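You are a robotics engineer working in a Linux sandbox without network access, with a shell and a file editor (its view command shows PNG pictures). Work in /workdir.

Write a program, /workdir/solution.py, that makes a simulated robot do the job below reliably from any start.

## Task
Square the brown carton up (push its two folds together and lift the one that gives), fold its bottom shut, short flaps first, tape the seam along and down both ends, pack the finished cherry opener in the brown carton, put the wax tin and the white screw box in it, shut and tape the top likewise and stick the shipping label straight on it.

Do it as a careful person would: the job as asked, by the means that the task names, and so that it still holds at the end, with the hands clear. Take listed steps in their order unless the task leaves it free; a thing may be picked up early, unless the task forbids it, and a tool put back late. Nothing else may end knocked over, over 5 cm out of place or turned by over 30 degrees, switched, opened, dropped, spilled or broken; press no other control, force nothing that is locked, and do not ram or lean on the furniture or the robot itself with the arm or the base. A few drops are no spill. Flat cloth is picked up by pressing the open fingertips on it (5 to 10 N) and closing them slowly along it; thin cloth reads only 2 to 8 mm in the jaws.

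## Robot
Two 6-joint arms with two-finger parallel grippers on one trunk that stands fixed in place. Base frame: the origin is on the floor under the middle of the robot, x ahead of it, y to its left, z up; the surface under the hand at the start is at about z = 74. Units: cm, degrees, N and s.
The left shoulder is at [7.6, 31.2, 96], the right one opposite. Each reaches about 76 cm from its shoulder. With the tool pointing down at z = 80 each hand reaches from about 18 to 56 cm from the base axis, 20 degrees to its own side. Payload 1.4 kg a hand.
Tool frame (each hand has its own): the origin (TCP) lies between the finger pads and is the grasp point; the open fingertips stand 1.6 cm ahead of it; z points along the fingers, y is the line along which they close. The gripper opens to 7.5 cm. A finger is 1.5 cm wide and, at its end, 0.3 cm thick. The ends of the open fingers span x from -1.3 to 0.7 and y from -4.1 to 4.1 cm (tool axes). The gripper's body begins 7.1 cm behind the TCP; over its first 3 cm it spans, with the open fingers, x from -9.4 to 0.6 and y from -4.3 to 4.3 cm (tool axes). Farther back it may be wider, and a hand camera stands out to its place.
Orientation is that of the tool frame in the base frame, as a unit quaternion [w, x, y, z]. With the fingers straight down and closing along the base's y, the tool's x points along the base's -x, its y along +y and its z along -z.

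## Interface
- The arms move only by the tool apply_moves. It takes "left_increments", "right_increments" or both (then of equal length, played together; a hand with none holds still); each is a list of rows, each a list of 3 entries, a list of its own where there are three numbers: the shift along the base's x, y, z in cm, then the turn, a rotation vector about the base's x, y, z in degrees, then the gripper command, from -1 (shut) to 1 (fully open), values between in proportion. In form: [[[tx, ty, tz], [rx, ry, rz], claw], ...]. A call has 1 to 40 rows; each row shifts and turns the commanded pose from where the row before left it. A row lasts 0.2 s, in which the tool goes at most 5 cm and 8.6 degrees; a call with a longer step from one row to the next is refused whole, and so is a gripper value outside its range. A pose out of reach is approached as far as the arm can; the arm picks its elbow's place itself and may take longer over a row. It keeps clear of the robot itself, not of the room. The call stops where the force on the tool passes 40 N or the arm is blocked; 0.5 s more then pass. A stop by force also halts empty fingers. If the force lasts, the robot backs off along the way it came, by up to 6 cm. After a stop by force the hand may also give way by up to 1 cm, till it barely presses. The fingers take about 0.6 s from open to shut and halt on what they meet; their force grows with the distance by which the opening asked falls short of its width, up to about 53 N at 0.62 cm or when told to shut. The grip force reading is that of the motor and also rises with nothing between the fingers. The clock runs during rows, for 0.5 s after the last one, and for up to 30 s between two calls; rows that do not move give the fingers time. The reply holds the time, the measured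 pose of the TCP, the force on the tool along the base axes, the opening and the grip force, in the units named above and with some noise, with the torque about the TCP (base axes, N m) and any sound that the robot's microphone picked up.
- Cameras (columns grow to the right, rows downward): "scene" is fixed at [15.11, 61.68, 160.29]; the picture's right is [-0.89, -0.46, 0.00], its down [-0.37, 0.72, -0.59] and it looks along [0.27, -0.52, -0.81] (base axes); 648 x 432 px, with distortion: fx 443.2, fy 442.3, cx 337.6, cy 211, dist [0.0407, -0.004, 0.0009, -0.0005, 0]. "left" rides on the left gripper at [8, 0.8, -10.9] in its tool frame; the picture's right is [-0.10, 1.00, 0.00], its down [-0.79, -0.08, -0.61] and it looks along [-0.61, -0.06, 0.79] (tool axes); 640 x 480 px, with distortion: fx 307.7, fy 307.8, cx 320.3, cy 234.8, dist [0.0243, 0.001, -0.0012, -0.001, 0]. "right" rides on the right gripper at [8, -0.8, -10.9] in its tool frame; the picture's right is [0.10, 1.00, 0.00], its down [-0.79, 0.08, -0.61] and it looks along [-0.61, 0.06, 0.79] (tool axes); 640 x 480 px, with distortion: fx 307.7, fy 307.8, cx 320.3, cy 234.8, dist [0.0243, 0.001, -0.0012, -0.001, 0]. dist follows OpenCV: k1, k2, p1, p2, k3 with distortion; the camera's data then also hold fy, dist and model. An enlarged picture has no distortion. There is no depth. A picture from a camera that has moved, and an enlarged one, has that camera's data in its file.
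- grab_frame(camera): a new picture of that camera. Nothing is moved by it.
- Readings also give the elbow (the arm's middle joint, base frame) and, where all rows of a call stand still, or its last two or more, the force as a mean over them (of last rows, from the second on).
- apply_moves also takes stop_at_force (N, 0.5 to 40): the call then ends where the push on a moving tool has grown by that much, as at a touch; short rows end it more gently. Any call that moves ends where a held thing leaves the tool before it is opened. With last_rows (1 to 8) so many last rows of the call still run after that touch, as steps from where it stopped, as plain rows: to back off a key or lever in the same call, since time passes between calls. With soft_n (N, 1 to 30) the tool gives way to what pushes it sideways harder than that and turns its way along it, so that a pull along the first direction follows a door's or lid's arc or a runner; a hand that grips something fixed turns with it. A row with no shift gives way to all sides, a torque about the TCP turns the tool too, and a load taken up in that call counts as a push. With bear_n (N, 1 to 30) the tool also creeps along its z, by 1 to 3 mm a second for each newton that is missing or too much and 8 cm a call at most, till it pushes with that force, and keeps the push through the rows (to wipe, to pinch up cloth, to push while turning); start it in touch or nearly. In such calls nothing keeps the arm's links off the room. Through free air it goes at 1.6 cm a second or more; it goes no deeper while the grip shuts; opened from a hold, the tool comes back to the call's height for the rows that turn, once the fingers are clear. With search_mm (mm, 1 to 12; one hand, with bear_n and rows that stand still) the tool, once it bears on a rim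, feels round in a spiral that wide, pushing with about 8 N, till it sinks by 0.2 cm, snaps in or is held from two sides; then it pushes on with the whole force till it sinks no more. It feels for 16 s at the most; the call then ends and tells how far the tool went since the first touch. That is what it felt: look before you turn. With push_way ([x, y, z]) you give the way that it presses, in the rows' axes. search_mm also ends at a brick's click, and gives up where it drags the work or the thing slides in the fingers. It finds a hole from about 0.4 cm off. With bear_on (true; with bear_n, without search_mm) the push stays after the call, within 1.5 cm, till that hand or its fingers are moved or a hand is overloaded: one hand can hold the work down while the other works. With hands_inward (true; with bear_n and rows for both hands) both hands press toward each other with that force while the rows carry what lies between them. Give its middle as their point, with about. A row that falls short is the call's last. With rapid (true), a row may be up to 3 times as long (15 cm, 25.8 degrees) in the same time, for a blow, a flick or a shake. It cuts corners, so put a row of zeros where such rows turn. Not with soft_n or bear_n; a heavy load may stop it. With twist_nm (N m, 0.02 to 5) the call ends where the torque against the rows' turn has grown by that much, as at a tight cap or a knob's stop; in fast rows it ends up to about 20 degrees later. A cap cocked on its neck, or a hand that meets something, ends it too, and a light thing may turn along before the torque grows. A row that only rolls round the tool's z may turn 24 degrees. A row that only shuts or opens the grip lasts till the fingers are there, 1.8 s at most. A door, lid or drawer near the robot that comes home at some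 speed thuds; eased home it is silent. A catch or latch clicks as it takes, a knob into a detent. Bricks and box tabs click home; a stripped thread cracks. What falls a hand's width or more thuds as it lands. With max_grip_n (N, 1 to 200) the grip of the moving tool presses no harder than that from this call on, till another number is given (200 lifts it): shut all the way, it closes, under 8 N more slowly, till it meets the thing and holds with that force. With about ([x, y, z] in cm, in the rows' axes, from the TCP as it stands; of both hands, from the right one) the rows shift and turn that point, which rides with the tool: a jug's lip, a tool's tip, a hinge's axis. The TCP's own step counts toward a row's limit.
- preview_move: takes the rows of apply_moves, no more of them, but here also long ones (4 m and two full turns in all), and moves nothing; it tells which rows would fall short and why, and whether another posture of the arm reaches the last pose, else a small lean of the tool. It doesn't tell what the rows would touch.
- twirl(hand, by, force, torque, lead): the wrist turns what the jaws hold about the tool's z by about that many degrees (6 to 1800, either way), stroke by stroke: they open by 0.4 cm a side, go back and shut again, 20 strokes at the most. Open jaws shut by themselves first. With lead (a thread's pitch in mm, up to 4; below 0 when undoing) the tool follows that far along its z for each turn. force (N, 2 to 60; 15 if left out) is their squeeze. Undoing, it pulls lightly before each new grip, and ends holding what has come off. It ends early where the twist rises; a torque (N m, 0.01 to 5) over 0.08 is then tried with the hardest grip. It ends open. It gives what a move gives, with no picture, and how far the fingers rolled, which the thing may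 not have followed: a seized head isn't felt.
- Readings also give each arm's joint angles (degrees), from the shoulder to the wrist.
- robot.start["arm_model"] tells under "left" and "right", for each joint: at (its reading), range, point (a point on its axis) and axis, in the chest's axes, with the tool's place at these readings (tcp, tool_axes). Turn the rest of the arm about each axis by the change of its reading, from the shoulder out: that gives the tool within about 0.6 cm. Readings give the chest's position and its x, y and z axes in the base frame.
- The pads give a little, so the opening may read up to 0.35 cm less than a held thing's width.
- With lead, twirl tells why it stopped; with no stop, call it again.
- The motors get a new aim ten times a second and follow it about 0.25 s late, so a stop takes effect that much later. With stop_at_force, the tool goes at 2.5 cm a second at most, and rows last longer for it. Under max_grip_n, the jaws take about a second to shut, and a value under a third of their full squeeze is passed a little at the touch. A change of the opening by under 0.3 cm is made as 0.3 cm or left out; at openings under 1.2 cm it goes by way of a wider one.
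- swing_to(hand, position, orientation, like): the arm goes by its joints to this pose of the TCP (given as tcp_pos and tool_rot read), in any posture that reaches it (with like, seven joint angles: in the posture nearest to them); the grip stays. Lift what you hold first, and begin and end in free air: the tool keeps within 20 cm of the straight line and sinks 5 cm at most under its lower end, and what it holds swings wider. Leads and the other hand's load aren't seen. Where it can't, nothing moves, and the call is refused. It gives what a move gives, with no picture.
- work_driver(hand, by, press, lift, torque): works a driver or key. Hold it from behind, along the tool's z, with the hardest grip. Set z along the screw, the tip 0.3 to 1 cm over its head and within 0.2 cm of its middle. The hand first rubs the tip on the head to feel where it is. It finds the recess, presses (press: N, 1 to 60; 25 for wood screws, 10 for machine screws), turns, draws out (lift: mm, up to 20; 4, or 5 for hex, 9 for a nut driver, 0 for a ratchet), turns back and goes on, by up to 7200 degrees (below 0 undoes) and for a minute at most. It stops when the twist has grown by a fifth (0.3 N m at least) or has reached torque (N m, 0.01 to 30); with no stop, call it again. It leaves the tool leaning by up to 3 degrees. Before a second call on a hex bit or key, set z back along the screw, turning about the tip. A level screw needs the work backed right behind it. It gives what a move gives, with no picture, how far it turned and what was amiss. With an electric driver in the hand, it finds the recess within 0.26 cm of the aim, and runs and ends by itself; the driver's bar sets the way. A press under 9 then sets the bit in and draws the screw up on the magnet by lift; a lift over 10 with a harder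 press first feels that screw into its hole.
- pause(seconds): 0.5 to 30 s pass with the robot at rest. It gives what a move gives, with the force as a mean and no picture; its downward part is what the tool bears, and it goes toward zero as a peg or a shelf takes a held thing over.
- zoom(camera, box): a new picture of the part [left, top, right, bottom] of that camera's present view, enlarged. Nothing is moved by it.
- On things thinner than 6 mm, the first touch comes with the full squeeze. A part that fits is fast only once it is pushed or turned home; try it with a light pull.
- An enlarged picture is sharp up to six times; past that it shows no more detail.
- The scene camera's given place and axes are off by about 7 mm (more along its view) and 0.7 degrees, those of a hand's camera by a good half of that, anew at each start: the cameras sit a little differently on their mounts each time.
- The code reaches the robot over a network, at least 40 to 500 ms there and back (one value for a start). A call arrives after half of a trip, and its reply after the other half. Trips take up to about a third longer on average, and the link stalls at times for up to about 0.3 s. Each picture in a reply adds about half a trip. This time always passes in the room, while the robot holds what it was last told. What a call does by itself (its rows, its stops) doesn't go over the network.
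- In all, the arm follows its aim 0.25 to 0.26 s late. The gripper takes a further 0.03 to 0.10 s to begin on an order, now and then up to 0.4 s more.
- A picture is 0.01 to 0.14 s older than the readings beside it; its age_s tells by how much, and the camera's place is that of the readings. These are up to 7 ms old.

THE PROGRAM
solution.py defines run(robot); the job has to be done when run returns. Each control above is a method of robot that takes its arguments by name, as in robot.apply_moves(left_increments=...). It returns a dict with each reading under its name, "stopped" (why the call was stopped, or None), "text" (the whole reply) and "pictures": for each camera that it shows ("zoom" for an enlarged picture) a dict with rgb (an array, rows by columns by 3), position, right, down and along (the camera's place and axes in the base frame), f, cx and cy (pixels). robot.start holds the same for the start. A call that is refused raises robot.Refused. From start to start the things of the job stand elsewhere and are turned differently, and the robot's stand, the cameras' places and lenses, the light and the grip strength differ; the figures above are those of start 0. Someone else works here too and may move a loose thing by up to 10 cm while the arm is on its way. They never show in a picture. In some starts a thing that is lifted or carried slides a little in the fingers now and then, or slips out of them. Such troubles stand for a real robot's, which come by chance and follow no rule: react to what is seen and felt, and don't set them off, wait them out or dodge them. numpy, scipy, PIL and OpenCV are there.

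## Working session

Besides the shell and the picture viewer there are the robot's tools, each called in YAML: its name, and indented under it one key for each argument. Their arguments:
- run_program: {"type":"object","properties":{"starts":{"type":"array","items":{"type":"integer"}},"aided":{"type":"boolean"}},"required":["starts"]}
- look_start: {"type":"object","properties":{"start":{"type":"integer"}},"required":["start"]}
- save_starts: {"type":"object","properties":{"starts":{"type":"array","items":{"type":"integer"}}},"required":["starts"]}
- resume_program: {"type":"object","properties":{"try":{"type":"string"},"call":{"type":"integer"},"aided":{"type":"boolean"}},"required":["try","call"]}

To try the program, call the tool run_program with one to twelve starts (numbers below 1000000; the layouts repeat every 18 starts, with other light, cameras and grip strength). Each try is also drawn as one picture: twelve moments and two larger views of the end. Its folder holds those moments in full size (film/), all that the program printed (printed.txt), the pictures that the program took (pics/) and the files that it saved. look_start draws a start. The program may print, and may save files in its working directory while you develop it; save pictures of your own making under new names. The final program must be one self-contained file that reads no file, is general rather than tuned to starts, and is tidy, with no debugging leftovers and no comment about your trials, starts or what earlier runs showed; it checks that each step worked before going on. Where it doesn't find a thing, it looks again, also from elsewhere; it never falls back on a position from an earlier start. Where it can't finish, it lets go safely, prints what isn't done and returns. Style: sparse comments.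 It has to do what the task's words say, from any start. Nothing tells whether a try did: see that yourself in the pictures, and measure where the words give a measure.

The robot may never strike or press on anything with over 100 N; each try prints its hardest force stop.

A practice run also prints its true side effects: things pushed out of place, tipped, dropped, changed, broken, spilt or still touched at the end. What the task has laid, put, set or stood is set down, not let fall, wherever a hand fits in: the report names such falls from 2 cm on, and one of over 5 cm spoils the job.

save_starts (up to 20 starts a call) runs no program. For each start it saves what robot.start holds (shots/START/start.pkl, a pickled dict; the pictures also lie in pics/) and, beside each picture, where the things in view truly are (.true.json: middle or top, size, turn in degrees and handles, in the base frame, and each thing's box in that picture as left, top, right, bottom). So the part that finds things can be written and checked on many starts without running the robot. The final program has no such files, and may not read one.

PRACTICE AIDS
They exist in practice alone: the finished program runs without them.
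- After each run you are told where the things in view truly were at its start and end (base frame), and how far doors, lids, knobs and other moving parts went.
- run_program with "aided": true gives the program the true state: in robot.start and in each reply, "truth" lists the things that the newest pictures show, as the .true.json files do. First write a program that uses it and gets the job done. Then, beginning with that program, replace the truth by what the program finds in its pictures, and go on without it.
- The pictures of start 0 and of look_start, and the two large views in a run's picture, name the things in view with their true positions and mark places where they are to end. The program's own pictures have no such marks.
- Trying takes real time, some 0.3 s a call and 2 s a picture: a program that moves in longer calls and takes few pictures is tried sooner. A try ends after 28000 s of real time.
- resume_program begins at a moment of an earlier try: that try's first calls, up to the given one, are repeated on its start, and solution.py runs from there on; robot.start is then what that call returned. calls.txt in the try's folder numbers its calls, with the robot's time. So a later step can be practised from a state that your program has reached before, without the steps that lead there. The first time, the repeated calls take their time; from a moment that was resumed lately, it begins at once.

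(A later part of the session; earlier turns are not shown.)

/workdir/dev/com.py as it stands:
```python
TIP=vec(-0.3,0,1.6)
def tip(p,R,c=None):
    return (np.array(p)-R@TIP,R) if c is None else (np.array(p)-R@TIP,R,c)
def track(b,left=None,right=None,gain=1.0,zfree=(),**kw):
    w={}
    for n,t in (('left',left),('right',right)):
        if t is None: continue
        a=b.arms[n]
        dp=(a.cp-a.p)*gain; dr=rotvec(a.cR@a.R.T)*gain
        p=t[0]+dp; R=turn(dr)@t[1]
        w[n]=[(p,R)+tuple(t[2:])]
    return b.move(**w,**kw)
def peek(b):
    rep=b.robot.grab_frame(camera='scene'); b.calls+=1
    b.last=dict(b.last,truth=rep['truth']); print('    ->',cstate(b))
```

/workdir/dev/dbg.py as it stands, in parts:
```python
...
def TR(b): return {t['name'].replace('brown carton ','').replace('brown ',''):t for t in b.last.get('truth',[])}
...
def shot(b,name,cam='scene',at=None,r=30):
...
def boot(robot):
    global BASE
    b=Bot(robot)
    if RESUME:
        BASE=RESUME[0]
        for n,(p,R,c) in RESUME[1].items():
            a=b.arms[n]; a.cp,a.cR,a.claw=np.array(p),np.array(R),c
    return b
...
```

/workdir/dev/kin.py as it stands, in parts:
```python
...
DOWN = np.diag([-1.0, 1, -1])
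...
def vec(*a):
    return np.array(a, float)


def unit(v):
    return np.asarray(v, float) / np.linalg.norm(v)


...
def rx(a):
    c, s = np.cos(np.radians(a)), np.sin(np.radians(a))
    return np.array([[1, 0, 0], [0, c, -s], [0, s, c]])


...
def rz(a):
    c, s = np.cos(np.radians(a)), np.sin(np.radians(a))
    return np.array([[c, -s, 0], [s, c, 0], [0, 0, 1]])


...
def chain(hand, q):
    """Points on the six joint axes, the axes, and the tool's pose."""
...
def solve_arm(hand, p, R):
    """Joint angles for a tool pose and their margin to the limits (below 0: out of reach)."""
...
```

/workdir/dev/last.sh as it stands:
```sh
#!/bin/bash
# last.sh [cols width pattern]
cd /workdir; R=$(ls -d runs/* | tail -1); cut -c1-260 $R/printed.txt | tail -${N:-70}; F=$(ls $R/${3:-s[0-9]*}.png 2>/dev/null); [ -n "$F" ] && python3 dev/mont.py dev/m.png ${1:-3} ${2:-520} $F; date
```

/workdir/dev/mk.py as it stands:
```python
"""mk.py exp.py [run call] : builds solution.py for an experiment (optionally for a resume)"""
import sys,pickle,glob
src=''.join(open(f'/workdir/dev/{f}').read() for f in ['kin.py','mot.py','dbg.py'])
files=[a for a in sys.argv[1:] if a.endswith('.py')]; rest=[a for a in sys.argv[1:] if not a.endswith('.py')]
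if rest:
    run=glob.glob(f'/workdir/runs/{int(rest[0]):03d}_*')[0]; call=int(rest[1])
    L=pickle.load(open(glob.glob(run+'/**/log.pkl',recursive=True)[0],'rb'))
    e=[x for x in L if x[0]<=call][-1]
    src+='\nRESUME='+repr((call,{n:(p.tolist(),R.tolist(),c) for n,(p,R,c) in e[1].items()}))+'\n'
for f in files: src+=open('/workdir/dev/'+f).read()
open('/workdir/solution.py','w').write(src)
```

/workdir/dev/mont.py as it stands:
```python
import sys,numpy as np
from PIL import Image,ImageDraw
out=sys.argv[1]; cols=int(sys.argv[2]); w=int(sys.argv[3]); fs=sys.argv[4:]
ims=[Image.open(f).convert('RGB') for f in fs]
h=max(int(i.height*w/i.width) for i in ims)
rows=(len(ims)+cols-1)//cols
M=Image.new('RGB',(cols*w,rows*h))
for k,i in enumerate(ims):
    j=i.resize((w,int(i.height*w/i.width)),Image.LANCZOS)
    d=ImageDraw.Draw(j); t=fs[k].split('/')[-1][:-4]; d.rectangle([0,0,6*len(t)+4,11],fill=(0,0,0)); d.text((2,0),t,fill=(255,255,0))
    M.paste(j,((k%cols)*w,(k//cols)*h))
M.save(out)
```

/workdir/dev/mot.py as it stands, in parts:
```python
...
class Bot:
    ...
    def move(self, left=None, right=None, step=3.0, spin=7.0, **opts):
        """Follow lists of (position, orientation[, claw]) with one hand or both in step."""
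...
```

```bash
cd /workdir; cat >> dev/kin.py <<'E'


JOINT_GIVE = np.degrees(1 / vec(80, 80, 80, 10, 10, 10))


def loaded(hand, p, R, force, at, torque=(0, 0, 0)):
    """The pose to command so that the soft arm stands at p, R while it pushes at a point."""
    q, _ = solve_arm(hand, p, R)
    points, ax, p0, R0 = chain(hand, q)
    effort = np.cross(ax, (at - points) / 100) @ force + ax @ np.asarray(torque, float)
    _, _, p1, R1 = chain(hand, q + effort * JOINT_GIVE)
    return p + p1 - p0, R1 @ R0.T @ R
E
cat >> dev/com.py <<'E'
def push(hand,P,R,F,c=None):
    p,R1=loaded(hand,np.array(P)-R@TIP,R,np.array(F,float),np.array(P))
    return (p,R1) if c is None else (p,R1,c)
E
cat > dev/exp2.py <<'E'
def run(robot):
    b=boot(robot)
    T=TR(b); C=np.array(T['carton']['centre']);C[2]=74; Y=rz(T['carton']['yaw']+90)
    W=lambda u,v,z: C+Y@vec(u,v,z)
    RL=lambda a: Y@rx(-a)@DOWN
    RR=lambda a: Y@rx(a)@DOWN
    l0=20;r0=15
    b.move(left=[tip(W(-8,17.5,22),RL(l0)),tip(W(0,18.5,15),RL(l0)),tip(W(0,18.5,6),RL(40))],right=[tip(W(0,-33,15),RR(r0),-1),tip(W(0,-33,3),RR(r0))])
    shot(b,'fold','left',W(-6,15,0.5),3)
    z=0.0
    b.move(left=[tip(W(0,16.5,3),RL(l0),-1),tip(W(0,16.5,z),RL(l0))],right=[tip(W(0,-33,z),RR(r0))],step=0.6)
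    for F,zr in [(3,0.1),(8,0.1),(12,2),(15,2),(18,2),(21,2),(24,2),(27,2),(30,2)]:
        b.move(left=[push('left',W(0,15.4,0.1),RL(l0),Y@vec(0,-F,0))],right=[push('right',W(0,-31.8,zr),RR(r0),Y@vec(0,F,0))],step=0.5)
        peek(b)
        if TR(b)['left wall']['now']>10: break
    shot(b,'all','scene',W(0,-10,8),35)
E
python3 dev/mk.py com.py exp2.py
```

```text
(no output)
```

run_program:
  starts: [9]
  aided: true

```text
start 9: the program ran to its end; ended at 30 s after 23 calls; force stops 0; side effects: carton is still touched; carton left is still touched; carton right is still touched; picture: runs/009_start9/film.png
truly, at the start (base frame, cm): brown carton middle [39.5, 12.2, 74.2], turned -90.0 degrees; finished cherry opener middle [39.0, 39.0, 76.0], turned 180.0 degrees; brown carton inside top [34.0, 12.2, 82.6], turned -90.0 degrees; wax tin middle [60.0, 28.4, 75.1], turned 12.0 degrees; white screw box middle [68.7, 40.5, 75.0], turned -148.0 degrees; shipping label middle [64.5, -29.0, 81.5], turned -90.0 degrees; brown carton back bottom flap middle [29.2, -4.2, 75.1], turned to 0.0 degrees (shut 90.0, open 0.0); brown carton back wall middle [39.5, -4.2, 75.1], turned to 178.0 degrees (shut 90.0, open 0.0); brown carton front bottom flap middle [29.2, 12.2, 74.2], turned to 0.0 degrees (shut 90.0, open 0.0); brown carton back top flap middle [49.8, -4.2, 75.1], turned to 0.0 degrees (shut 90.0, open 0.0); brown carton left bottom flap middle [29.6, 19.0, 74.9], turned to 0.0 degrees (shut 90.0, open 0.0); wax rag middle [53.5, 69.3, 90.1], its own corners [[42.7, 79.8, 90.1], [42.8, 59.1, 90.1], [63.7, 59.1, 90.1], [63.6, 79.9, 90.1]], 100% lying open; brown carton left wall middle [39.5, 19.0, 74.9], turned to 2.0 degrees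 (shut 90.0, open 0.0); brown carton front top flap middle [49.8, 12.2, 74.2], turned to 0.0 degrees (shut 90.0, open 0.0); blue tape gun middle [40.4, -32.6, 76.9], turned 10.0 degrees; brown carton left top flap middle [49.4, 19.0, 74.9], turned to 0.0 degrees (shut 90.0, open 0.0)
truly, at the end (base frame, cm): brown carton middle [39.6, 12.1, 74.7], turned -91.0 degrees; finished cherry opener middle [39.0, 39.0, 76.0], turned 180.0 degrees; brown carton inside top [34.2, 12.5, 83.1], turned -91.0 degrees; wax tin middle [60.0, 28.4, 75.1], turned 12.0 degrees; white screw box middle [68.7, 40.5, 75.0], turned -148.0 degrees; shipping label middle [64.5, -29.0, 81.5], turned -90.0 degrees; brown carton right wall middle [39.4, -11.1, 75.8], turned to 2.0 degrees (shut 90.0, open 0.0); brown carton left wall middle [39.7, 18.9, 75.1], turned to 2.0 degrees (shut 90.0, open 0.0); blue tape gun middle [40.4, -32.6, 76.9], turned 10.0 degrees; brown carton left bottom flap middle [29.8, 19.0, 75.1], turned to 0.0 degrees (shut 90.0, open 0.0); brown carton right bottom flap middle [29.5, -11.0, 75.8], turned to -0.0 degrees (shut 90.0, open 0.0); brown carton left top flap middle [49.5, 18.8, 75.1], turned to 0.0 degrees (shut 90.0, open 0.0); brown carton back wall middle [39.4, -4.3, 76.2], turned to 178.0 degrees (shut 90.0, open 0.0); brown carton back bottom flap middle [29.2, -4.2, 76.2], turned to 0.0 degrees (shut 90.0, open 0.0); brown carton front bottom flap middle [29.4, 12.2, 74.7], turned to 0.0 degrees (shut 90.0, open 0.0); brown carton back top flap middle [49.7, -4.4, 76.2], turned to 0.0 degrees (shut 90.0, open 0.0)
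truly, parts that move: brown carton back bottom flap turns from 90 (shut) to 0 (open) degrees: 0 at the start, 0 to 0 on the way, 0 at the end; brown carton back wall turns from 90 (shut) to 0 (open) degrees: 178 at the start, 178 to 178 on the way, 178 at the end; brown carton front bottom flap turns from 90 (shut) to 0 (open) degrees: 0 at the start, 0 to 0 on the way, 0 at the end; brown carton back top flap turns from 90 (shut) to 0 (open) degrees: 0 at the start, 0 to 0 on the way, 0 at the end; brown carton left bottom flap turns from 90 (shut) to 0 (open) degrees: 0 at the start, 0 to 0 on the way, 0 at the end; brown carton left wall turns from 90 (shut) to 0 (open) degrees: 2 at the start, 2 to 2 on the way, 2 at the end; brown carton front top flap turns from 90 (shut) to 0 (open) degrees: 0 at the start, 0 to 0 on the way, 0 at the end; brown carton left top flap turns from 90 (shut) to 0 (open) degrees: 0 at the start, 0 to 0 on the way, 0 at the end
```

```bash
cd /workdir; dev/last.sh 2 600
```

```text
#1 t4 L[39. 31.7 81.4] e[-0.2 -0. 0.2] r0.5 F[-2. -1. -0.] o7.5 R[39.3 -21.2 78.7] e[0.1 -0. 0.2] r0.6 F[-1. 1. -0.] o0.0  
    -> 3 fold C[39.5, 12.2, 74.2] y-90.0 t0 lw=2 lb=0 fb=0 bb=0 lt=0 ft=0 bt=0 
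#4 t9 L[39.3 29.2 75.8] e[0.1 -0. 0.3] r0.4 F[-0. 1. 1.] o0.0 R[39.3 -21.2 75.8] e[0.1 0. 0.2] r0.6 F[0. 0. 2.] o0.0  
#5 t11 L[39. 27.7 75.8] e[0. 0.8 -0.1] r1.3 F[0. 3. 1.] o0.0 R[39.2 -19.4 76. ] e[-0.1 -0.7 -0. ] r1.5 F[0. -3. -2.] o0.0  
    -> C[39.5, 12.2, 74.2] y-90.0 t0 lw=2 lb=0 fb=0 bb=0 lt=0 ft=0 bt=0 
#7 t14 L[39. 27.5 75.9] e[0.4 2.8 -0.7] r6.2 F[3. 8. 1.] o0.0 R[39.2 -19.3 75.9] e[-0.2 -2.8 -0.7] r6.3 F[1. -8. 3.] o0.0  
    -> C[39.5, 12.2, 74.2] y-90.0 t0 lw=2 lb=0 fb=0 bb=0 lt=0 ft=0 bt=0 
#9 t16 L[39. 27.4 75.8] e[0.7 4.2 -1.2] r9.9 F[-1. 10. -1.] o0.0 R[39. -19.2 77.3] e[-0.3 -4.4 -1.9] r10.3 F[-0. -10. -2.] o0.0  
    -> C[39.5, 12.1, 74.6] y-90.0 t2 lw=2 lb=0 fb=0 bb=0 lt=0 ft=0 bt=0 
#11 t18 L[39.1 27.3 75.9] e[1. 5.4 -1.7] r12.9 F[0. 15. 0.] o0.0 R[39. -19.1 77.4] e[-0.3 -5.5 -2.3] r13.3 F[1. -14. -1.] o0.0  
    -> C[39.5, 12.1, 74.6] y-90.0 t2 lw=2 lb=0 fb=0 bb=0 lt=0 ft=0 bt=0 
#13 t20 L[39. 27.2 75.9] e[1.2 6.4 -2.2] r15.8 F[-1. 17. -1.] o0.0 R[39.1 -19. 77.4] e[-0.1 -6.7 -2.8] r16.2 F[-1. -16. -1.] o0.0  
    -> C[39.6, 12.1, 74.6] y-90.0 t2 lw=2 lb=0 fb=0 bb=0 lt=0 ft=0 bt=0 
#15 t23 L[39. 27.2 75.9] e[1.5 7.5 -2.8] r18.7 F[-1. 18. 1.] o0.0 R[39.1 -18.9 77.6] e[0. -7.7 -3.3] r19.2 F[0. -18. -1.] o0.0  
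    -> C[39.6, 12.1, 74.7] y-90.0 t2 lw=2 lb=0 fb=0 bb=0 lt=0 ft=0 bt=0 
#17 t25 L[39.1 27.1 76. ] e[1.8 8.5 -3.3] r21.6 F[-0. 20. -1.] o0.0 R[39. -18.8 77.6] e[0.1 -8.8 -4. ] r22.0 F[-4. -23. 0.] o0.0  
    -> C[39.6, 12.1, 74.7] y-91.0 t2 lw=2 lb=0 fb=0 bb=0 lt=0 ft=0 bt=0 
#19 t27 L[39.1 27. 75.9] e[2.1 9.4 -4. ] r24.4 F[-2. 24. 0.] o0.0 R[39. -18.7 77.7] e[0.3 -9.8 -4.5] r24.7 F[0. -24. 0.] o0.0  
    -> C[39.6, 12.1, 74.7] y-91.0 t2 lw=2 lb=0 fb=0 bb=0 lt=0 ft=0 bt=0 
#21 t29 L[39. 26.9 76. ] e[2.4 10.3 -4.7] r27.4 F[-1. 27. -2.] o0.0 R[39. -18.6 77.7] e[0.5 -10.8 -5.3] r27.7 F[0. -26. -0.] o0.0  
    -> C[39.6, 12.1, 74.7] y-91.0 t2 lw=2 lb=0 fb=0 bb=0 lt=0 ft=0 bt=0 
    -> 23 all C[39.6, 12.1, 74.7] y-91.0 t2 lw=2 lb=0 fb=0 bb=0 lt=0 ft=0 bt=0 
                                                                                                                                                                                                                                                                    
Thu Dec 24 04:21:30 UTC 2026
```

View /workdir/dev/m.png

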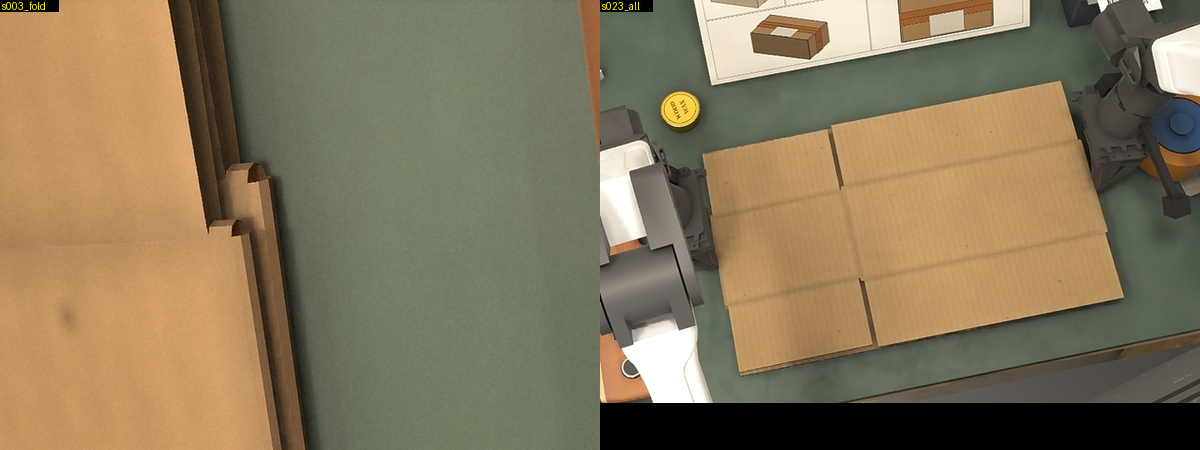

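```bash
cd /workdir; cat > dev/exp3.py <<'E'
def run(robot):
    b=boot(robot); peek(b)
    C=vec(39.5,12.2,74); Y=np.eye(3)
    W=lambda u,v,z: C+Y@vec(u,v,z)
    RL=lambda a: Y@rx(-a)@DOWN
    RR=lambda a: Y@rx(a)@DOWN
    def det():
        T=TR(b); print('      fold',T['back wall']['pivot'],T['back wall']['now'],'tipR',b.R.p+b.R.R@TIP,b.R.R[:,2].round(2)*100,'tipL',b.L.p+b.L.R@TIP,b.L.R[:,2]*100)
    det()
    shot(b,'r','right',b.R.p+b.R.R@TIP,4); shot(b,'l','left',b.L.p+b.L.R@TIP,4)
    for a in [77,79,81,83,85,87,90]:
        r=16.4-min(a/15,1)*1.0-0.3; s,c=np.sin(np.radians(a)),np.cos(np.radians(a))
        b.move(left=[tip(W(0,15.0,0.1),RL(10+a/3))],right=[tip(W(0,-15-r*c-0.4*s,r*s),RR(20+a/3))],step=0.8)
        peek(b);det()
    shot(b,'r','right',b.R.p+b.R.R@TIP,4); shot(b,'l','left',b.L.p+b.L.R@TIP,4)
E
python3 dev/mk.py com.py exp3.py 7 26
```

```text
(no output)
```

resume_program:
  try: "runs/007_start9"
  call: 26
  aided: true

```text
start 9: the program ran to its end; ended at 60 s after 23 calls; force stops 0; side effects: carton right is still touched; carton left is still touched; picture: runs/010_start9/film.png
truly, at the start (base frame, cm): brown carton middle [39.5, 12.2, 74.2], turned -90.0 degrees; finished cherry opener middle [39.0, 39.0, 76.0], turned 180.0 degrees; brown carton inside top [34.0, 12.2, 82.6], turned -90.0 degrees; wax tin middle [60.0, 28.4, 75.1], turned 12.0 degrees; white screw box middle [68.7, 40.5, 75.0], turned -148.0 degrees; shipping label middle [64.5, -29.0, 81.5], turned -90.0 degrees; brown carton back bottom flap middle [29.2, -4.2, 75.1], turned to 0.0 degrees (shut 90.0, open 0.0); brown carton back wall middle [39.5, -4.2, 75.1], turned to 178.0 degrees (shut 90.0, open 0.0); brown carton front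 bottom flap middle [29.2, 12.2, 74.2], turned to 0.0 degrees (shut 90.0, open 0.0); brown carton back top flap middle [49.8, -4.2, 75.1], turned to 0.0 degrees (shut 90.0, open 0.0); brown carton left bottom flap middle [29.6, 19.0, 74.9], turned to 0.0 degrees (shut 90.0, open 0.0); wax rag middle [53.5, 69.3, 90.1], its own corners [[42.7, 79.8, 90.1], [42.8, 59.1, 90.1], [63.7, 59.1, 90.1], [63.6, 79.9, 90.1]], 100% lying open; brown carton left wall middle [39.5, 19.0, 74.9], turned to 2.0 degrees (shut 90.0, open 0.0); brown carton front top flap middle [49.8, 12.2, 74.2], turned to 0.0 degrees (shut 90.0, open 0.0); blue tape gun middle [40.4, -32.6, 76.9], turned 10.0 degrees; brown carton left top flap middle [49.4, 19.0, 74.9], turned to 0.0 degrees (shut 90.0, open 0.0)
truly, at the end (base frame, cm): brown carton middle [40.0, 15.1, 77.5], turned -91.0 degrees; finished cherry opener middle [39.0, 39.0, 76.0], turned 180.0 degrees; brown carton inside top [34.4, 17.0, 85.6], turned -91.0 degrees; wax tin middle [60.0, 28.4, 75.1], turned 12.0 degrees; white screw box middle [68.7, 40.5, 75.0], turned -148.0 degrees; shipping label middle [64.5, -29.0, 81.5], turned -90.0 degrees; brown carton right wall middle [39.4, -3.6, 88.1], turned to 49.8 degrees (shut 90.0, open 0.0); brown carton left wall middle [40.1, 26.1, 81.9], turned to 49.8 degrees (shut 90.0, open 0.0); brown carton right top flap middle [49.3, -3.7, 88.2], turned to -0.0 degrees (shut 90.0, open 0.0); brown carton right bottom flap middle [29.5, -3.4, 87.8], turned to -0.0 degrees (shut 90.0, open 0.0); brown carton left bottom flap middle [30.2, 26.3, 81.7], turned to 0.0 degrees (shut 90.0, open 0.0); brown carton left top flap middle [50.0, 25.9, 82.1], turned to 0.0 degrees (shut 90.0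, open 0.0); brown carton back wall middle [39.5, 7.4, 92.4], turned to 130.2 degrees (shut 90.0, open 0.0); brown carton back top flap middle [49.8, 7.2, 92.7], turned to 0.0 degrees (shut 90.0, open 0.0); brown carton back bottom flap middle [29.3, 7.6, 92.2], turned to 0.0 degrees (shut 90.0, open 0.0); brown carton front bottom flap middle [29.7, 15.3, 77.3], turned to 0.2 degrees (shut 90.0, open 0.0)
truly, parts that move: brown carton back bottom flap turns from 90 (shut) to 0 (open) degrees: 0 at the start, 0 to 0 on the way, 0 at the end; brown carton back wall turns from 90 (shut) to 0 (open) degrees: 178 at the start, 122.3 to 178 on the way, 130.2 at the end; brown carton front bottom flap turns from 90 (shut) to 0 (open) degrees: 0 at the start, 0 to 0.2 on the way, 0.2 at the end; brown carton back top flap turns from 90 (shut) to 0 (open) degrees: 0 at the start, 0 to 0 on the way, 0 at the end; brown carton left bottom flap turns from 90 (shut) to 0 (open) degrees: 0 at the start, 0 to 0 on the way, 0 at the end; brown carton left wall turns from 90 (shut) to 0 (open) degrees: 2 at the start, 2 to 57.7 on the way, 49.8 at the end; brown carton front top flap turns from 90 (shut) to 0 (open) degrees: 0 at the start, 0 to 0 on the way, -0 at the end; brown carton left top flap turns from 90 (shut) to 0 (open) degrees: 0 at the start, 0 to 0 on the way, 0 at the end
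```

```bash
cd /workdir; dev/last.sh 4 400
```

```text
    -> C[40.0, 16.2, 77.7] y-90.0 t13 lw=2 lb=0 fb=0 bb=0 lt=0 ft=-0 bt=0 
      fold [40.1, -14.3, 85.7] 178.0 tipR [ 39.9 -13.6  85.7] [  4.  51. -86.] tipL [39.9 30.5 74.1] [  2.7 -47.7 -87.9]
    -> 29 r C[40.0, 16.2, 77.7] y-90.0 t13 lw=2 lb=0 rb=-0 fb=0 bb=0 lt=0 ft=-0 bt=0 
    -> 31 l C[40.0, 16.2, 77.7] y-90.0 t13 lw=2 lb=0 rb=-0 fb=0 bb=0 lt=0 ft=-0 bt=0 
#32 t47 L[39.7 31.5 75.6] e[0.5 3.4 0.2] r7.2 F[1. 11. 4.] o0.0 R[39.7 -14.2 87.1] e[0.5 -6.4 -2.8] r14.9 F[0. -20. 4.] o0.0  
    -> C[40.1, 16.4, 77.7] y-90.0 t13 lw=2 lb=0 rb=-0 fb=0 bb=0 lt=0 ft=-0 bt=0 
      fold [40.2, -14.0, 85.7] 177.9 tipR [ 40.1 -13.3  85.7] [  4.  52. -85.] tipL [40.  30.7 74.2] [  2.6 -48.  -87.7]
#34 t49 L[39.6 31.6 75.6] e[0.4 3.4 0.2] r7.2 F[-2. 8. 6.] o0.0 R[39.8 -13. 87.4] e[0.6 -5.7 -2.6] r14.4 F[1. -12. 1.] o0.0  
    -> C[39.9, 16.1, 74.3] y-90.0 t0 lw=58 lb=0 rb=-0 fb=0 bb=0 lt=0 rt=-0 bt=0 
      fold [39.7, -7.8, 88.3] 122.4 tipR [ 40.2 -12.1  86. ] [  5.  54. -84.] tipL [40.  30.8 74.2] [  2.5 -48.9 -87.2]
#36 t50 L[39.7 31.2 75.5] e[0.5 3. 0.2] r6.3 F[-4. 6. 7.] o0.0 R[39.1 -7.5 89.7] e[-0.1 -0.8 -0.3] r2.2 F[-1. -1. -0.] o0.0  
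    -> C[40.0, 15.4, 75.4] y-91.0 t4 lw=56 lb=0 rb=-0 fb=0 bb=0 lt=0 rt=-0 bt=0 
      fold [39.5, -7.9, 90.8] 124.5 tipR [39.4 -6.4 88.5] [  0.  71. -71.] tipL [40.  30.4 74.2] [  2.5 -51.3 -85.8]
#38 t52 L[39.8 30.9 75.6] e[0.6 2.7 0.2] r5.9 F[-1. 6. 4.] o0.0 R[39.4 -6.8 89.9] e[0.2 -0.6 -0.2] r1.6 F[4. -2. 1.] o0.0  
    -> C[40.1, 15.3, 76.0] y-91.0 t6 lw=55 lb=0 rb=-0 fb=0 bb=0 lt=0 rt=-0 bt=0 
      fold [39.6, -7.6, 92.2] 125.1 tipR [39.7 -5.6 88.8] [  1.  72. -69.] tipL [40.1 30.  74.2] [  3.1 -53.  -84.7]
#40 t54 L[39.9 30.7 75.6] e[0.7 2.5 0.2] r5.6 F[0. 7. 5.] o0.0 R[39.4 -6.4 90. ] e[0.1 -0.7 -0.1] r1.7 F[0. -3. 2.] o0.0  
    -> C[40.1, 15.1, 76.3] y-91.0 t8 lw=54 lb=0 rb=-0 fb=0 bb=0 lt=0 rt=-0 bt=0 
      fold [39.5, -7.5, 93.0] 125.8 tipR [39.7 -5.2 88.9] [  1.  73. -68.] tipL [40.3 29.9 74.3] [  3.6 -54.6 -83.7]
#42 t55 L[39.9 30.6 75.6] e[0.7 2.4 0.2] r5.4 F[-3. 5. 4.] o0.0 R[39.3 -5.8 90. ] e[0.1 -0.6 -0.1] r1.5 F[2. -3. 1.] o0.0  
    -> C[40.0, 15.1, 76.9] y-91.0 t10 lw=52 lb=0 rb=-0 fb=0 bb=0 lt=0 rt=-0 bt=0 
      fold [39.3, -7.4, 94.1] 127.6 tipR [39.6 -4.6 88.9] [  1.  74. -67.] tipL [40.2 29.7 74.2] [  3.5 -55.9 -82.9]
#44 t57 L[39.9 30.5 75.5] e[0.7 2.3 0.2] r5.4 F[-2. 6. 3.] o0.0 R[39.4 -5. 90.1] e[0.2 -0.6 0. ] r1.7 F[-1. -2. 1.] o0.0  
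    -> C[40.0, 15.1, 77.5] y-91.0 t12 lw=50 lb=0 rb=-0 fb=0 bb=0 lt=0 rt=-0 bt=0 
      fold [39.2, -7.3, 95.4] 130.2 tipR [39.7 -3.8 89.1] [  1.  75. -66.] tipL [40.2 29.6 74.2] [  3.5 -57.4 -81.8]
    -> 47 r C[40.0, 15.1, 77.5] y-91.0 t12 lw=50 lb=0 rb=-0 fb=0 bb=0 lt=0 rt=-0 bt=0 
    -> 49 l C[40.0, 15.1, 77.5] y-91.0 t12 lw=50 lb=0 rb=-0 fb=0 bb=0 lt=0 rt=-0 bt=0 
                                                                                                                                                                                                                                                                    
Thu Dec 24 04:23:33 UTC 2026
```

View /workdir/dev/m.png

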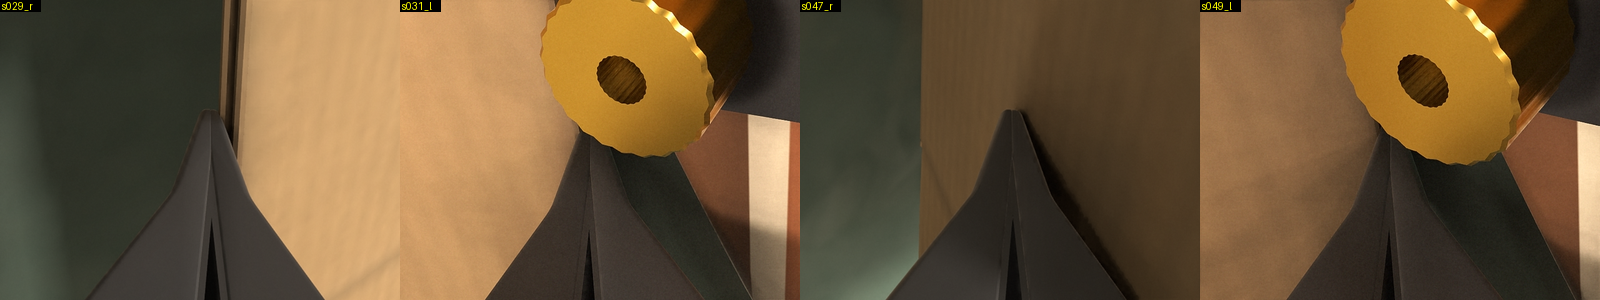

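```bash
cd /workdir; cat >> dev/com.py <<'E'
def tp(a): return a.p+a.R@TIP
E
cat > dev/exp2.py <<'E'
def run(robot):
    b=boot(robot)
    T=TR(b); C=np.array(T['carton']['centre']);C[2]=74; Y=rz(T['carton']['yaw']+90)
    W=lambda u,v,z: C+Y@vec(u,v,z)
    RL=lambda a: Y@rx(-a)@DOWN
    RR=lambda a: Y@rx(a)@DOWN
    def det():
        T=TR(b); print('      fold',T['back wall']['pivot'],T['back wall']['now'],'tipR',tp(b.R).round(2).tolist(),'tipL',tp(b.L).round(2).tolist())
    l0=35;r0=28
    b.move(left=[tip(W(-8,17.5,22),RL(l0),-1),tip(W(0,17,15),RL(l0)),tip(W(0,16.5,3),RL(l0))],right=[tip(W(0,-33,15),RR(r0),-1),tip(W(0,-32.7,3),RR(r0))])
    b.move(left=[push('left',W(0,16.5,0),RL(l0),[0,0,-5])],right=[push('right',W(0,-32.7,0),RR(r0),[0,0,-5])],step=0.6)
    zl,zr=tp(b.L)[2]-74,tp(b.R)[2]-74; print(zl,zr)
    b.move(left=[tip(W(0,16,zl),RL(l0))],right=[tip(W(0,-32.5,zr+0.8),RR(r0))],step=0.6)
    for i in range(2): track(b,right=tip(W(0,-32.2,zr+0.8),RR(r0)))
    dz=b.R.cp[2]-b.R.p[2]
    for F,z in [(3,0),(8,0),(12,1),(15,1),(18,1),(21,1),(24,1),(27,1),(30,1),(33,1)]:
        b.move(left=[push('left',W(0,15.3-F*.04,zl),RL(l0),Y@vec(0,-F,-1))],right=[push('right',W(0,-31.7+F*.04,zr+0.8+dz+z),RR(r0),Y@vec(0,F,0))],step=0.5)
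        peek(b);det()
        if TR(b)['left wall']['now']>10: break
    shot(b,'all','scene',W(0,-10,8),35)
E
python3 dev/mk.py com.py exp2.py
```

```text
(no output)
```

run_program:
  starts: [9]
  aided: true

```text
start 9: the program ran to its end; ended at 33 s after 26 calls; force stops 0; side effects: carton is still touched; carton back is still touched; carton left is still touched; picture: runs/011_start9/film.png
truly, at the start (base frame, cm): brown carton middle [39.5, 12.2, 74.2], turned -90.0 degrees; finished cherry opener middle [39.0, 39.0, 76.0], turned 180.0 degrees; brown carton inside top [34.0, 12.2, 82.6], turned -90.0 degrees; wax tin middle [60.0, 28.4, 75.1], turned 12.0 degrees; white screw box middle [68.7, 40.5, 75.0], turned -148.0 degrees; shipping label middle [64.5, -29.0, 81.5], turned -90.0 degrees; brown carton back bottom flap middle [29.2, -4.2, 75.1], turned to 0.0 degrees (shut 90.0, open 0.0); brown carton back wall middle [39.5, -4.2, 75.1], turned to 178.0 degrees (shut 90.0, open 0.0); brown carton front bottom flap middle [29.2, 12.2, 74.2], turned to 0.0 degrees (shut 90.0, open 0.0); brown carton back top flap middle [49.8, -4.2, 75.1], turned to 0.0 degrees (shut 90.0, open 0.0); brown carton left bottom flap middle [29.6, 19.0, 74.9], turned to 0.0 degrees (shut 90.0, open 0.0); wax rag middle [53.5, 69.3, 90.1], its own corners [[42.7, 79.8, 90.1], [42.8, 59.1, 90.1], [63.7, 59.1, 90.1], [63.6, 79.9, 90.1]], 100% lying open; brown carton left wall middle [39.5, 19.0, 74.9], turned to 2.0 degrees (shut 90.0, open 0.0); brown carton front top flap middle [49.8, 12.2, 74.2], turned to 0.0 degrees (shut 90.0, open 0.0); blue tape gun middle [40.4, -32.6, 76.9], turned 10.0 degrees; brown carton left top flap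 middle [49.4, 19.0, 74.9], turned to 0.0 degrees (shut 90.0, open 0.0)
truly, at the end (base frame, cm): brown carton middle [39.7, 12.2, 74.2], turned -90.0 degrees; finished cherry opener middle [39.0, 39.0, 76.0], turned 180.0 degrees; brown carton inside top [34.2, 12.2, 82.6], turned -90.0 degrees; wax tin middle [60.0, 28.4, 75.1], turned 12.0 degrees; white screw box middle [68.7, 40.5, 75.0], turned -148.0 degrees; shipping label middle [64.5, -29.0, 81.5], turned -90.0 degrees; brown carton left wall middle [39.7, 19.0, 75.4], turned to 5.8 degrees (shut 90.0, open 0.0); brown carton right wall middle [39.5, -11.0, 75.0], turned to 5.8 degrees (shut 90.0, open 0.0); blue tape gun middle [40.4, -32.6, 76.9], turned 9.0 degrees; brown carton left bottom flap middle [29.8, 19.1, 75.4], turned to 0.0 degrees (shut 90.0, open 0.0); brown carton right bottom flap middle [29.6, -11.0, 75.0], turned to -0.0 degrees (shut 90.0, open 0.0); brown carton left top flap middle [49.6, 18.9, 75.4], turned to 0.0 degrees (shut 90.0, open 0.0); brown carton back wall middle [39.6, -4.2, 76.2], turned to 174.2 degrees (shut 90.0, open 0.0); brown carton back bottom flap middle [29.3, -4.1, 76.2], turned to 0.0 degrees (shut 90.0, open 0.0); brown carton front bottom flap middle [29.4, 12.3, 74.2], turned to 0.0 degrees (shut 90.0, open 0.0); brown carton back top flap middle [49.8, -4.3, 76.2], turned to 0.0 degrees (shut 90.0, open 0.0)
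truly, parts that move: brown carton back bottom flap turns from 90 (shut) to 0 (open) degrees: 0 at the start, 0 to 0 on the way, 0 at the end; brown carton back wall turns from 90 (shut) to 0 (open) degrees: 178 at the start, 174.1 to 178 on the way, 174.2 at the end; brown carton front bottom flap turns from 90 (shut) to 0 (open) degrees: 0 at the start, 0 to 0 on the way, 0 at the end; brown carton back top flap turns from 90 (shut) to 0 (open) degrees: 0 at the start, 0 to 0 on the way, 0 at the end; brown carton left bottom flap turns from 90 (shut) to 0 (open) degrees: 0 at the start, 0 to 0 on the way, 0 at the end; brown carton left wall turns from 90 (shut) to 0 (open) degrees: 2 at the start, 2 to 5.9 on the way, 5.8 at the end; brown carton front top flap turns from 90 (shut) to 0 (open) degrees: 0 at the start, 0 to 0 on the way, 0 at the end; brown carton left top flap turns from 90 (shut) to 0 (open) degrees: 0 at the start, 0 to 0 on the way, 0 at the end
```

```bash
cd /workdir; dev/last.sh 2 600
```

```text
#1 t5 L[39.2 30. 78.5] e[0. 0.4 0.2] r0.7 F[-2. -1. 0.] o0.0 R[39.3 -21.4 78.6] e[0.1 -0.1 0.1] r0.5 F[-1. 1. -0.] o0.0  
#2 t7 L[39.2 30.1 75.4] e[0. -0.2 1.4] r1.1 F[-1. 1. 6.] o0.0 R[39.2 -21.7 75.7] e[0.4 0.3 1.4] r1.1 F[-3. 0. 9.] o0.0  
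0.10440002479607813 0.21856253466376074
#3 t9 L[39. 29.3 75.6] e[-0.2 0.2 0.2] r0.4 F[3. 0. -1.] o0.0 R[39.1 -21.1 76.1] e[-0.1 -0.1 -0.4] r0.3 F[2. 1. -1.] o0.0  
#4 t10 R[39.2 -20.8 76.5] e[-0.1 -0.2 -0.3] r0.6 F[-1. -1. -1.] o0.0  
#5 t11 R[39.3 -20.9 76.5] e[0. -0.3 -0.2] r0.6 F[4. 0. -2.] o0.0  
#6 t13 L[39.1 28.1 75.6] e[0.2 0.8 0.1] r1.0 F[-2. 3. 3.] o0.0 R[39.1 -19.7 76.7] e[-0.1 -0.8 -0.4] r1.3 F[0. -2. -0.] o0.0  
    -> C[39.5, 12.4, 74.2] y-90.0 t0 lw=2 lb=0 fb=0 bb=0 lt=0 ft=0 bt=0 
      fold [39.5, -19.1, 74.9] 178.0 tipR [39.37, -18.95, 75.32] tipL [39.4, 27.13, 74.35]
#8 t15 L[39.1 27.9 75.7] e[0.6 2.7 -0.7] r5.5 F[2. 8. 2.] o0.0 R[39.1 -19.6 76.8] e[0.1 -2.7 -1.1] r5.8 F[4. -8. -1.] o0.0  
    -> C[39.5, 12.3, 74.2] y-90.0 t0 lw=2 lb=0 fb=0 bb=0 lt=0 ft=0 bt=0 
      fold [39.5, -19.2, 75.0] 178.0 tipR [39.38, -18.8, 75.44] tipL [39.39, 26.97, 74.4]
#10 t18 L[39.1 27.7 75.8] e[1. 4.1 -1.3] r9.2 F[0. 12. 1.] o0.0 R[39. -19.5 77.5] e[0.2 -4.2 -2.2] r9.5 F[1. -11. -2.] o0.0  
    -> C[39.5, 12.3, 74.2] y-90.0 t0 lw=4 lb=0 fb=0 bb=0 lt=0 ft=0 bt=0 
      fold [39.4, -19.2, 75.6] 175.7 tipR [39.28, -18.71, 76.09] tipL [39.38, 26.79, 74.46]
#12 t20 L[39.1 27.6 75.7] e[1.3 5.1 -1.9] r11.9 F[0. 15. 2.] o0.0 R[38.9 -19.4 77.6] e[0.3 -5.2 -2.6] r12.4 F[-3. -15. -0.] o0.0  
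    -> C[39.5, 12.2, 74.2] y-90.0 t0 lw=5 lb=0 fb=0 bb=0 lt=0 ft=0 bt=0 
      fold [39.4, -19.2, 75.8] 175.1 tipR [39.21, -18.61, 76.23] tipL [39.39, 26.69, 74.45]
#14 t22 L[39.1 27.6 75.7] e[1.5 6.1 -2.5] r14.6 F[-4. 17. 3.] o0.0 R[39. -19.3 77.7] e[0.5 -6.3 -3.2] r15.3 F[-4. -17. 1.] o0.0  
    -> C[39.5, 12.2, 74.2] y-90.0 t0 lw=5 lb=0 fb=0 bb=0 lt=0 ft=0 bt=0 
      fold [39.4, -19.2, 75.8] 175.1 tipR [39.23, -18.53, 76.26] tipL [39.36, 26.61, 74.45]
#16 t24 L[39.1 27.5 75.8] e[1.8 7.1 -3.1] r17.5 F[0. 22. -0.] o0.0 R[39. -19.2 77.8] e[0.7 -7.3 -3.7] r18.1 F[1. -21. 0.] o0.0  
    -> C[39.5, 12.2, 74.2] y-90.0 t0 lw=5 lb=0 fb=0 bb=0 lt=0 ft=0 bt=0 
      fold [39.4, -19.2, 75.9] 174.8 tipR [39.27, -18.42, 76.39] tipL [39.38, 26.53, 74.5]
#18 t26 L[39.1 27.4 75.8] e[2. 8. -3.7] r20.2 F[-2. 24. 1.] o0.0 R[39. -19.1 77.9] e[0.9 -8.2 -4.3] r20.8 F[-1. -24. 0.] o0.0  
    -> C[39.5, 12.2, 74.2] y-90.0 t0 lw=5 lb=0 fb=0 bb=0 lt=0 ft=0 bt=0 
      fold [39.4, -19.2, 75.9] 174.5 tipR [39.23, -18.31, 76.46] tipL [39.4, 26.45, 74.54]
#20 t28 L[39.1 27.3 75.8] e[2.3 8.9 -4.3] r23.0 F[-0. 28. 3.] o0.0 R[38.9 -19. 78. ] e[1.1 -9.2 -4.9] r23.5 F[-4. -27. 2.] o0.0  
    -> C[39.6, 12.2, 74.2] y-90.0 t0 lw=6 lb=0 fb=0 bb=0 lt=0 ft=0 bt=0 
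      fold [39.4, -19.2, 76.1] 174.1 tipR [39.22, -18.19, 76.59] tipL [39.43, 26.38, 74.54]
#22 t30 L[39.2 27.2 75.9] e[2.6 9.8 -5. ] r25.7 F[-1. 32. 2.] o0.0 R[38.9 -18.9 78. ] e[1.4 -10.1 -5.6] r26.3 F[-5. -30. 1.] o0.0  
    -> C[39.6, 12.2, 74.2] y-90.0 t0 lw=6 lb=0 fb=0 bb=0 lt=0 ft=0 bt=0 
      fold [39.4, -19.2, 76.0] 174.2 tipR [39.22, -18.11, 76.58] tipL [39.51, 26.28, 74.58]
#24 t32 L[39.2 27.2 75.9] e[2.8 10.6 -5.7] r28.4 F[-2. 33. 4.] o0.0 R[39. -18.8 78. ] e[1.7 -10.9 -6.4] r29.3 F[1. -33. 1.] o0.0  
    -> C[39.7, 12.2, 74.2] y-90.0 t0 lw=6 lb=0 fb=0 bb=0 lt=0 ft=0 bt=0 
      fold [39.4, -19.2, 76.0] 174.2 tipR [39.28, -18.03, 76.63] tipL [39.5, 26.2, 74.58]
    -> 26 all C[39.7, 12.2, 74.2] y-90.0 t0 lw=6 lb=0 fb=0 bb=0 lt=0 ft=0 bt=0 
                                                                                                                                                                                                                                                                    
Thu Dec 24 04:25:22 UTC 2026
```

```bash
cd /workdir; cat > dev/exp3.py <<'E'
def run(robot):
    b=boot(robot)
    C=vec(39.5,12.2,74); Y=np.eye(3)
    W=lambda u,v,z: C+Y@vec(u,v,z)
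    RL=lambda a: Y@rx(-a)@DOWN
    RR=lambda a: Y@rx(a)@DOWN
    def st(a):
        s,c=np.sin(np.radians(a)),np.cos(np.radians(a))
        sh=-12*min(1,(1-c))
        d=unit(vec(0,30+16.4*c,-16.4*s))
        F=np.interp(a,[5,20,90],[12,4,3])
        return (push('left',W(0,15.2+sh,0.15),RL(np.interp(a,[30,110],[35,60])),Y@vec(0,-F*d[1],-1)),
                push('right',W(0,sh-15.1-16.4*c,0.6+16.4*s),RR(np.interp(a,[20,120],[28,20])),Y@d*F))
    prev=5
    for a in [12,20,30,45,60,75,90,100,110,120,130,120,110,100,90,80,70]:
        P=[st(x) for x in np.linspace(prev,a,5)[1:]]; prev=a
        b.move(left=[p[0] for p in P],right=[p[1] for p in P],step=0.8)
        peek(b); print('     fold',TR(b)['back wall']['pivot'],tp(b.R),tp(b.L))
        if a==130: shot(b,'all','scene',W(0,-10,8),35)
    b.move(right=[(b.R.cp+vec(0,-3,4),b.R.cR)])
    shot(b,'all','scene',W(0,-10,8),35)
    robot.pause(seconds=10); b.calls+=1
    peek(b)
E
python3 dev/mk.py com.py exp3.py 11 10
```

```text
(no output)
```

resume_program:
  try: "runs/011_start9"
  call: 10
  aided: true

```text
start 9: the program ran to its end; ended at 70 s after 40 calls; force stops 0; side effects: none; picture: runs/012_start9/film.png
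truly, at the start (base frame, cm): brown carton middle [39.5, 12.2, 74.2], turned -90.0 degrees; finished cherry opener middle [39.0, 39.0, 76.0], turned 180.0 degrees; brown carton inside top [34.0, 12.2, 82.6], turned -90.0 degrees; wax tin middle [60.0, 28.4, 75.1], turned 12.0 degrees; white screw box middle [68.7, 40.5, 75.0], turned -148.0 degrees; shipping label middle [64.5, -29.0, 81.5], turned -90.0 degrees; brown carton back bottom flap middle [29.2, -4.2, 75.1], turned to 0.0 degrees (shut 90.0, open 0.0); brown carton back wall middle [39.5, -4.2, 75.1], turned to 178.0 degrees (shut 90.0, open 0.0); brown carton front bottom flap middle [29.2, 12.2, 74.2], turned to 0.0 degrees (shut 90.0, open 0.0); brown carton back top flap middle [49.8, -4.2, 75.1], turned to 0.0 degrees (shut 90.0, open 0.0); brown carton left bottom flap middle [29.6, 19.0, 74.9], turned to 0.0 degrees (shut 90.0, open 0.0); wax rag middle [53.5, 69.3, 90.1], its own corners [[42.7, 79.8, 90.1], [42.8, 59.1, 90.1], [63.7, 59.1, 90.1], [63.6, 79.9, 90.1]], 100% lying open; brown carton left wall middle [39.5, 19.0, 74.9], turned to 2.0 degrees (shut 90.0, open 0.0); brown carton front top flap middle [49.8, 12.2, 74.2], turned to 0.0 degrees (shut 90.0, open 0.0); blue tape gun middle [40.4, -32.6, 76.9], turned 10.0 degrees; brown carton left top flap middle [49.4, 19.0, 74.9], turned to 0.0 degrees (shut 90.0, open 0.0)
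truly, at the end (base frame, cm): brown carton middle [39.8, 0.4, 74.2], turned -88.0 degrees; finished cherry opener middle [39.0, 39.0, 76.0], turned 180.0 degrees; brown carton inside top [34.4, 0.2, 82.6], turned -88.0 degrees; wax tin middle [60.0, 28.4, 75.1], turned 12.0 degrees; white screw box middle [68.7, 40.5, 75.0], turned -148.0 degrees; shipping label middle [64.5, -29.0, 81.5], turned -90.0 degrees; brown carton left wall middle [39.6, 7.2, 74.9], turned to 2.0 degrees (shut 90.0, open 0.0); brown carton left bottom flap middle [29.7, 6.8, 74.8], turned to 0.0 degrees (shut 90.0, open 0.0); brown carton left top flap middle [49.4, 7.5, 74.8], turned to 0.0 degrees (shut 90.0, open 0.0); brown carton back wall middle [40.5, -16.1, 75.1], turned to 178.0 degrees (shut 90.0, open 0.0); brown carton back bottom flap middle [30.2, -16.5, 75.1], turned to 0.2 degrees (shut 90.0, open 0.0); brown carton front bottom flap middle [29.6, 0.0, 74.2], turned to 0.0 degrees (shut 90.0, open 0.0); brown carton front top flap middle [50.1, 0.8, 74.2], turned to 0.0 degrees (shut 90.0, open 0.0); brown carton back top flap middle [50.7, -15.7, 75.1], turned to 0.1 degrees (shut 90.0, open 0.0); blue tape gun middle [40.6, -37.1, 76.9], turned -2.0 degrees; label feeder middle [67.1, -29.0, 77.7], turned -90.0 degrees
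truly, parts that move: brown carton back bottom flap turns from 90 (shut) to 0 (open) degrees: 0 at the start, 0 to 0.2 on the way, 0.2 at the end; brown carton back wall turns from 90 (shut) to 0 (open) degrees: 178 at the start, 175.7 to 178 on the way, 178 at the end; brown carton front bottom flap turns from 90 (shut) to 0 (open) degrees: 0 at the start, 0 to 0 on the way, 0 at the end; brown carton back top flap turns from 90 (shut) to 0 (open) degrees: 0 at the start, 0 to 0.1 on the way, 0.1 at the end; brown carton left bottom flap turns from 90 (shut) to 0 (open) degrees: 0 at the start, 0 to 0 on the way, 0 at the end; brown carton left wall turns from 90 (shut) to 0 (open) degrees: 2 at the start, 2 to 4.3 on the way, 2 at the end; brown carton front top flap turns from 90 (shut) to 0 (open) degrees: 0 at the start, 0 to 0 on the way, 0 at the end; brown carton left top flap turns from 90 (shut) to 0 (open) degrees: 0 at the start, 0 to 0 on the way, 0 at the end
```

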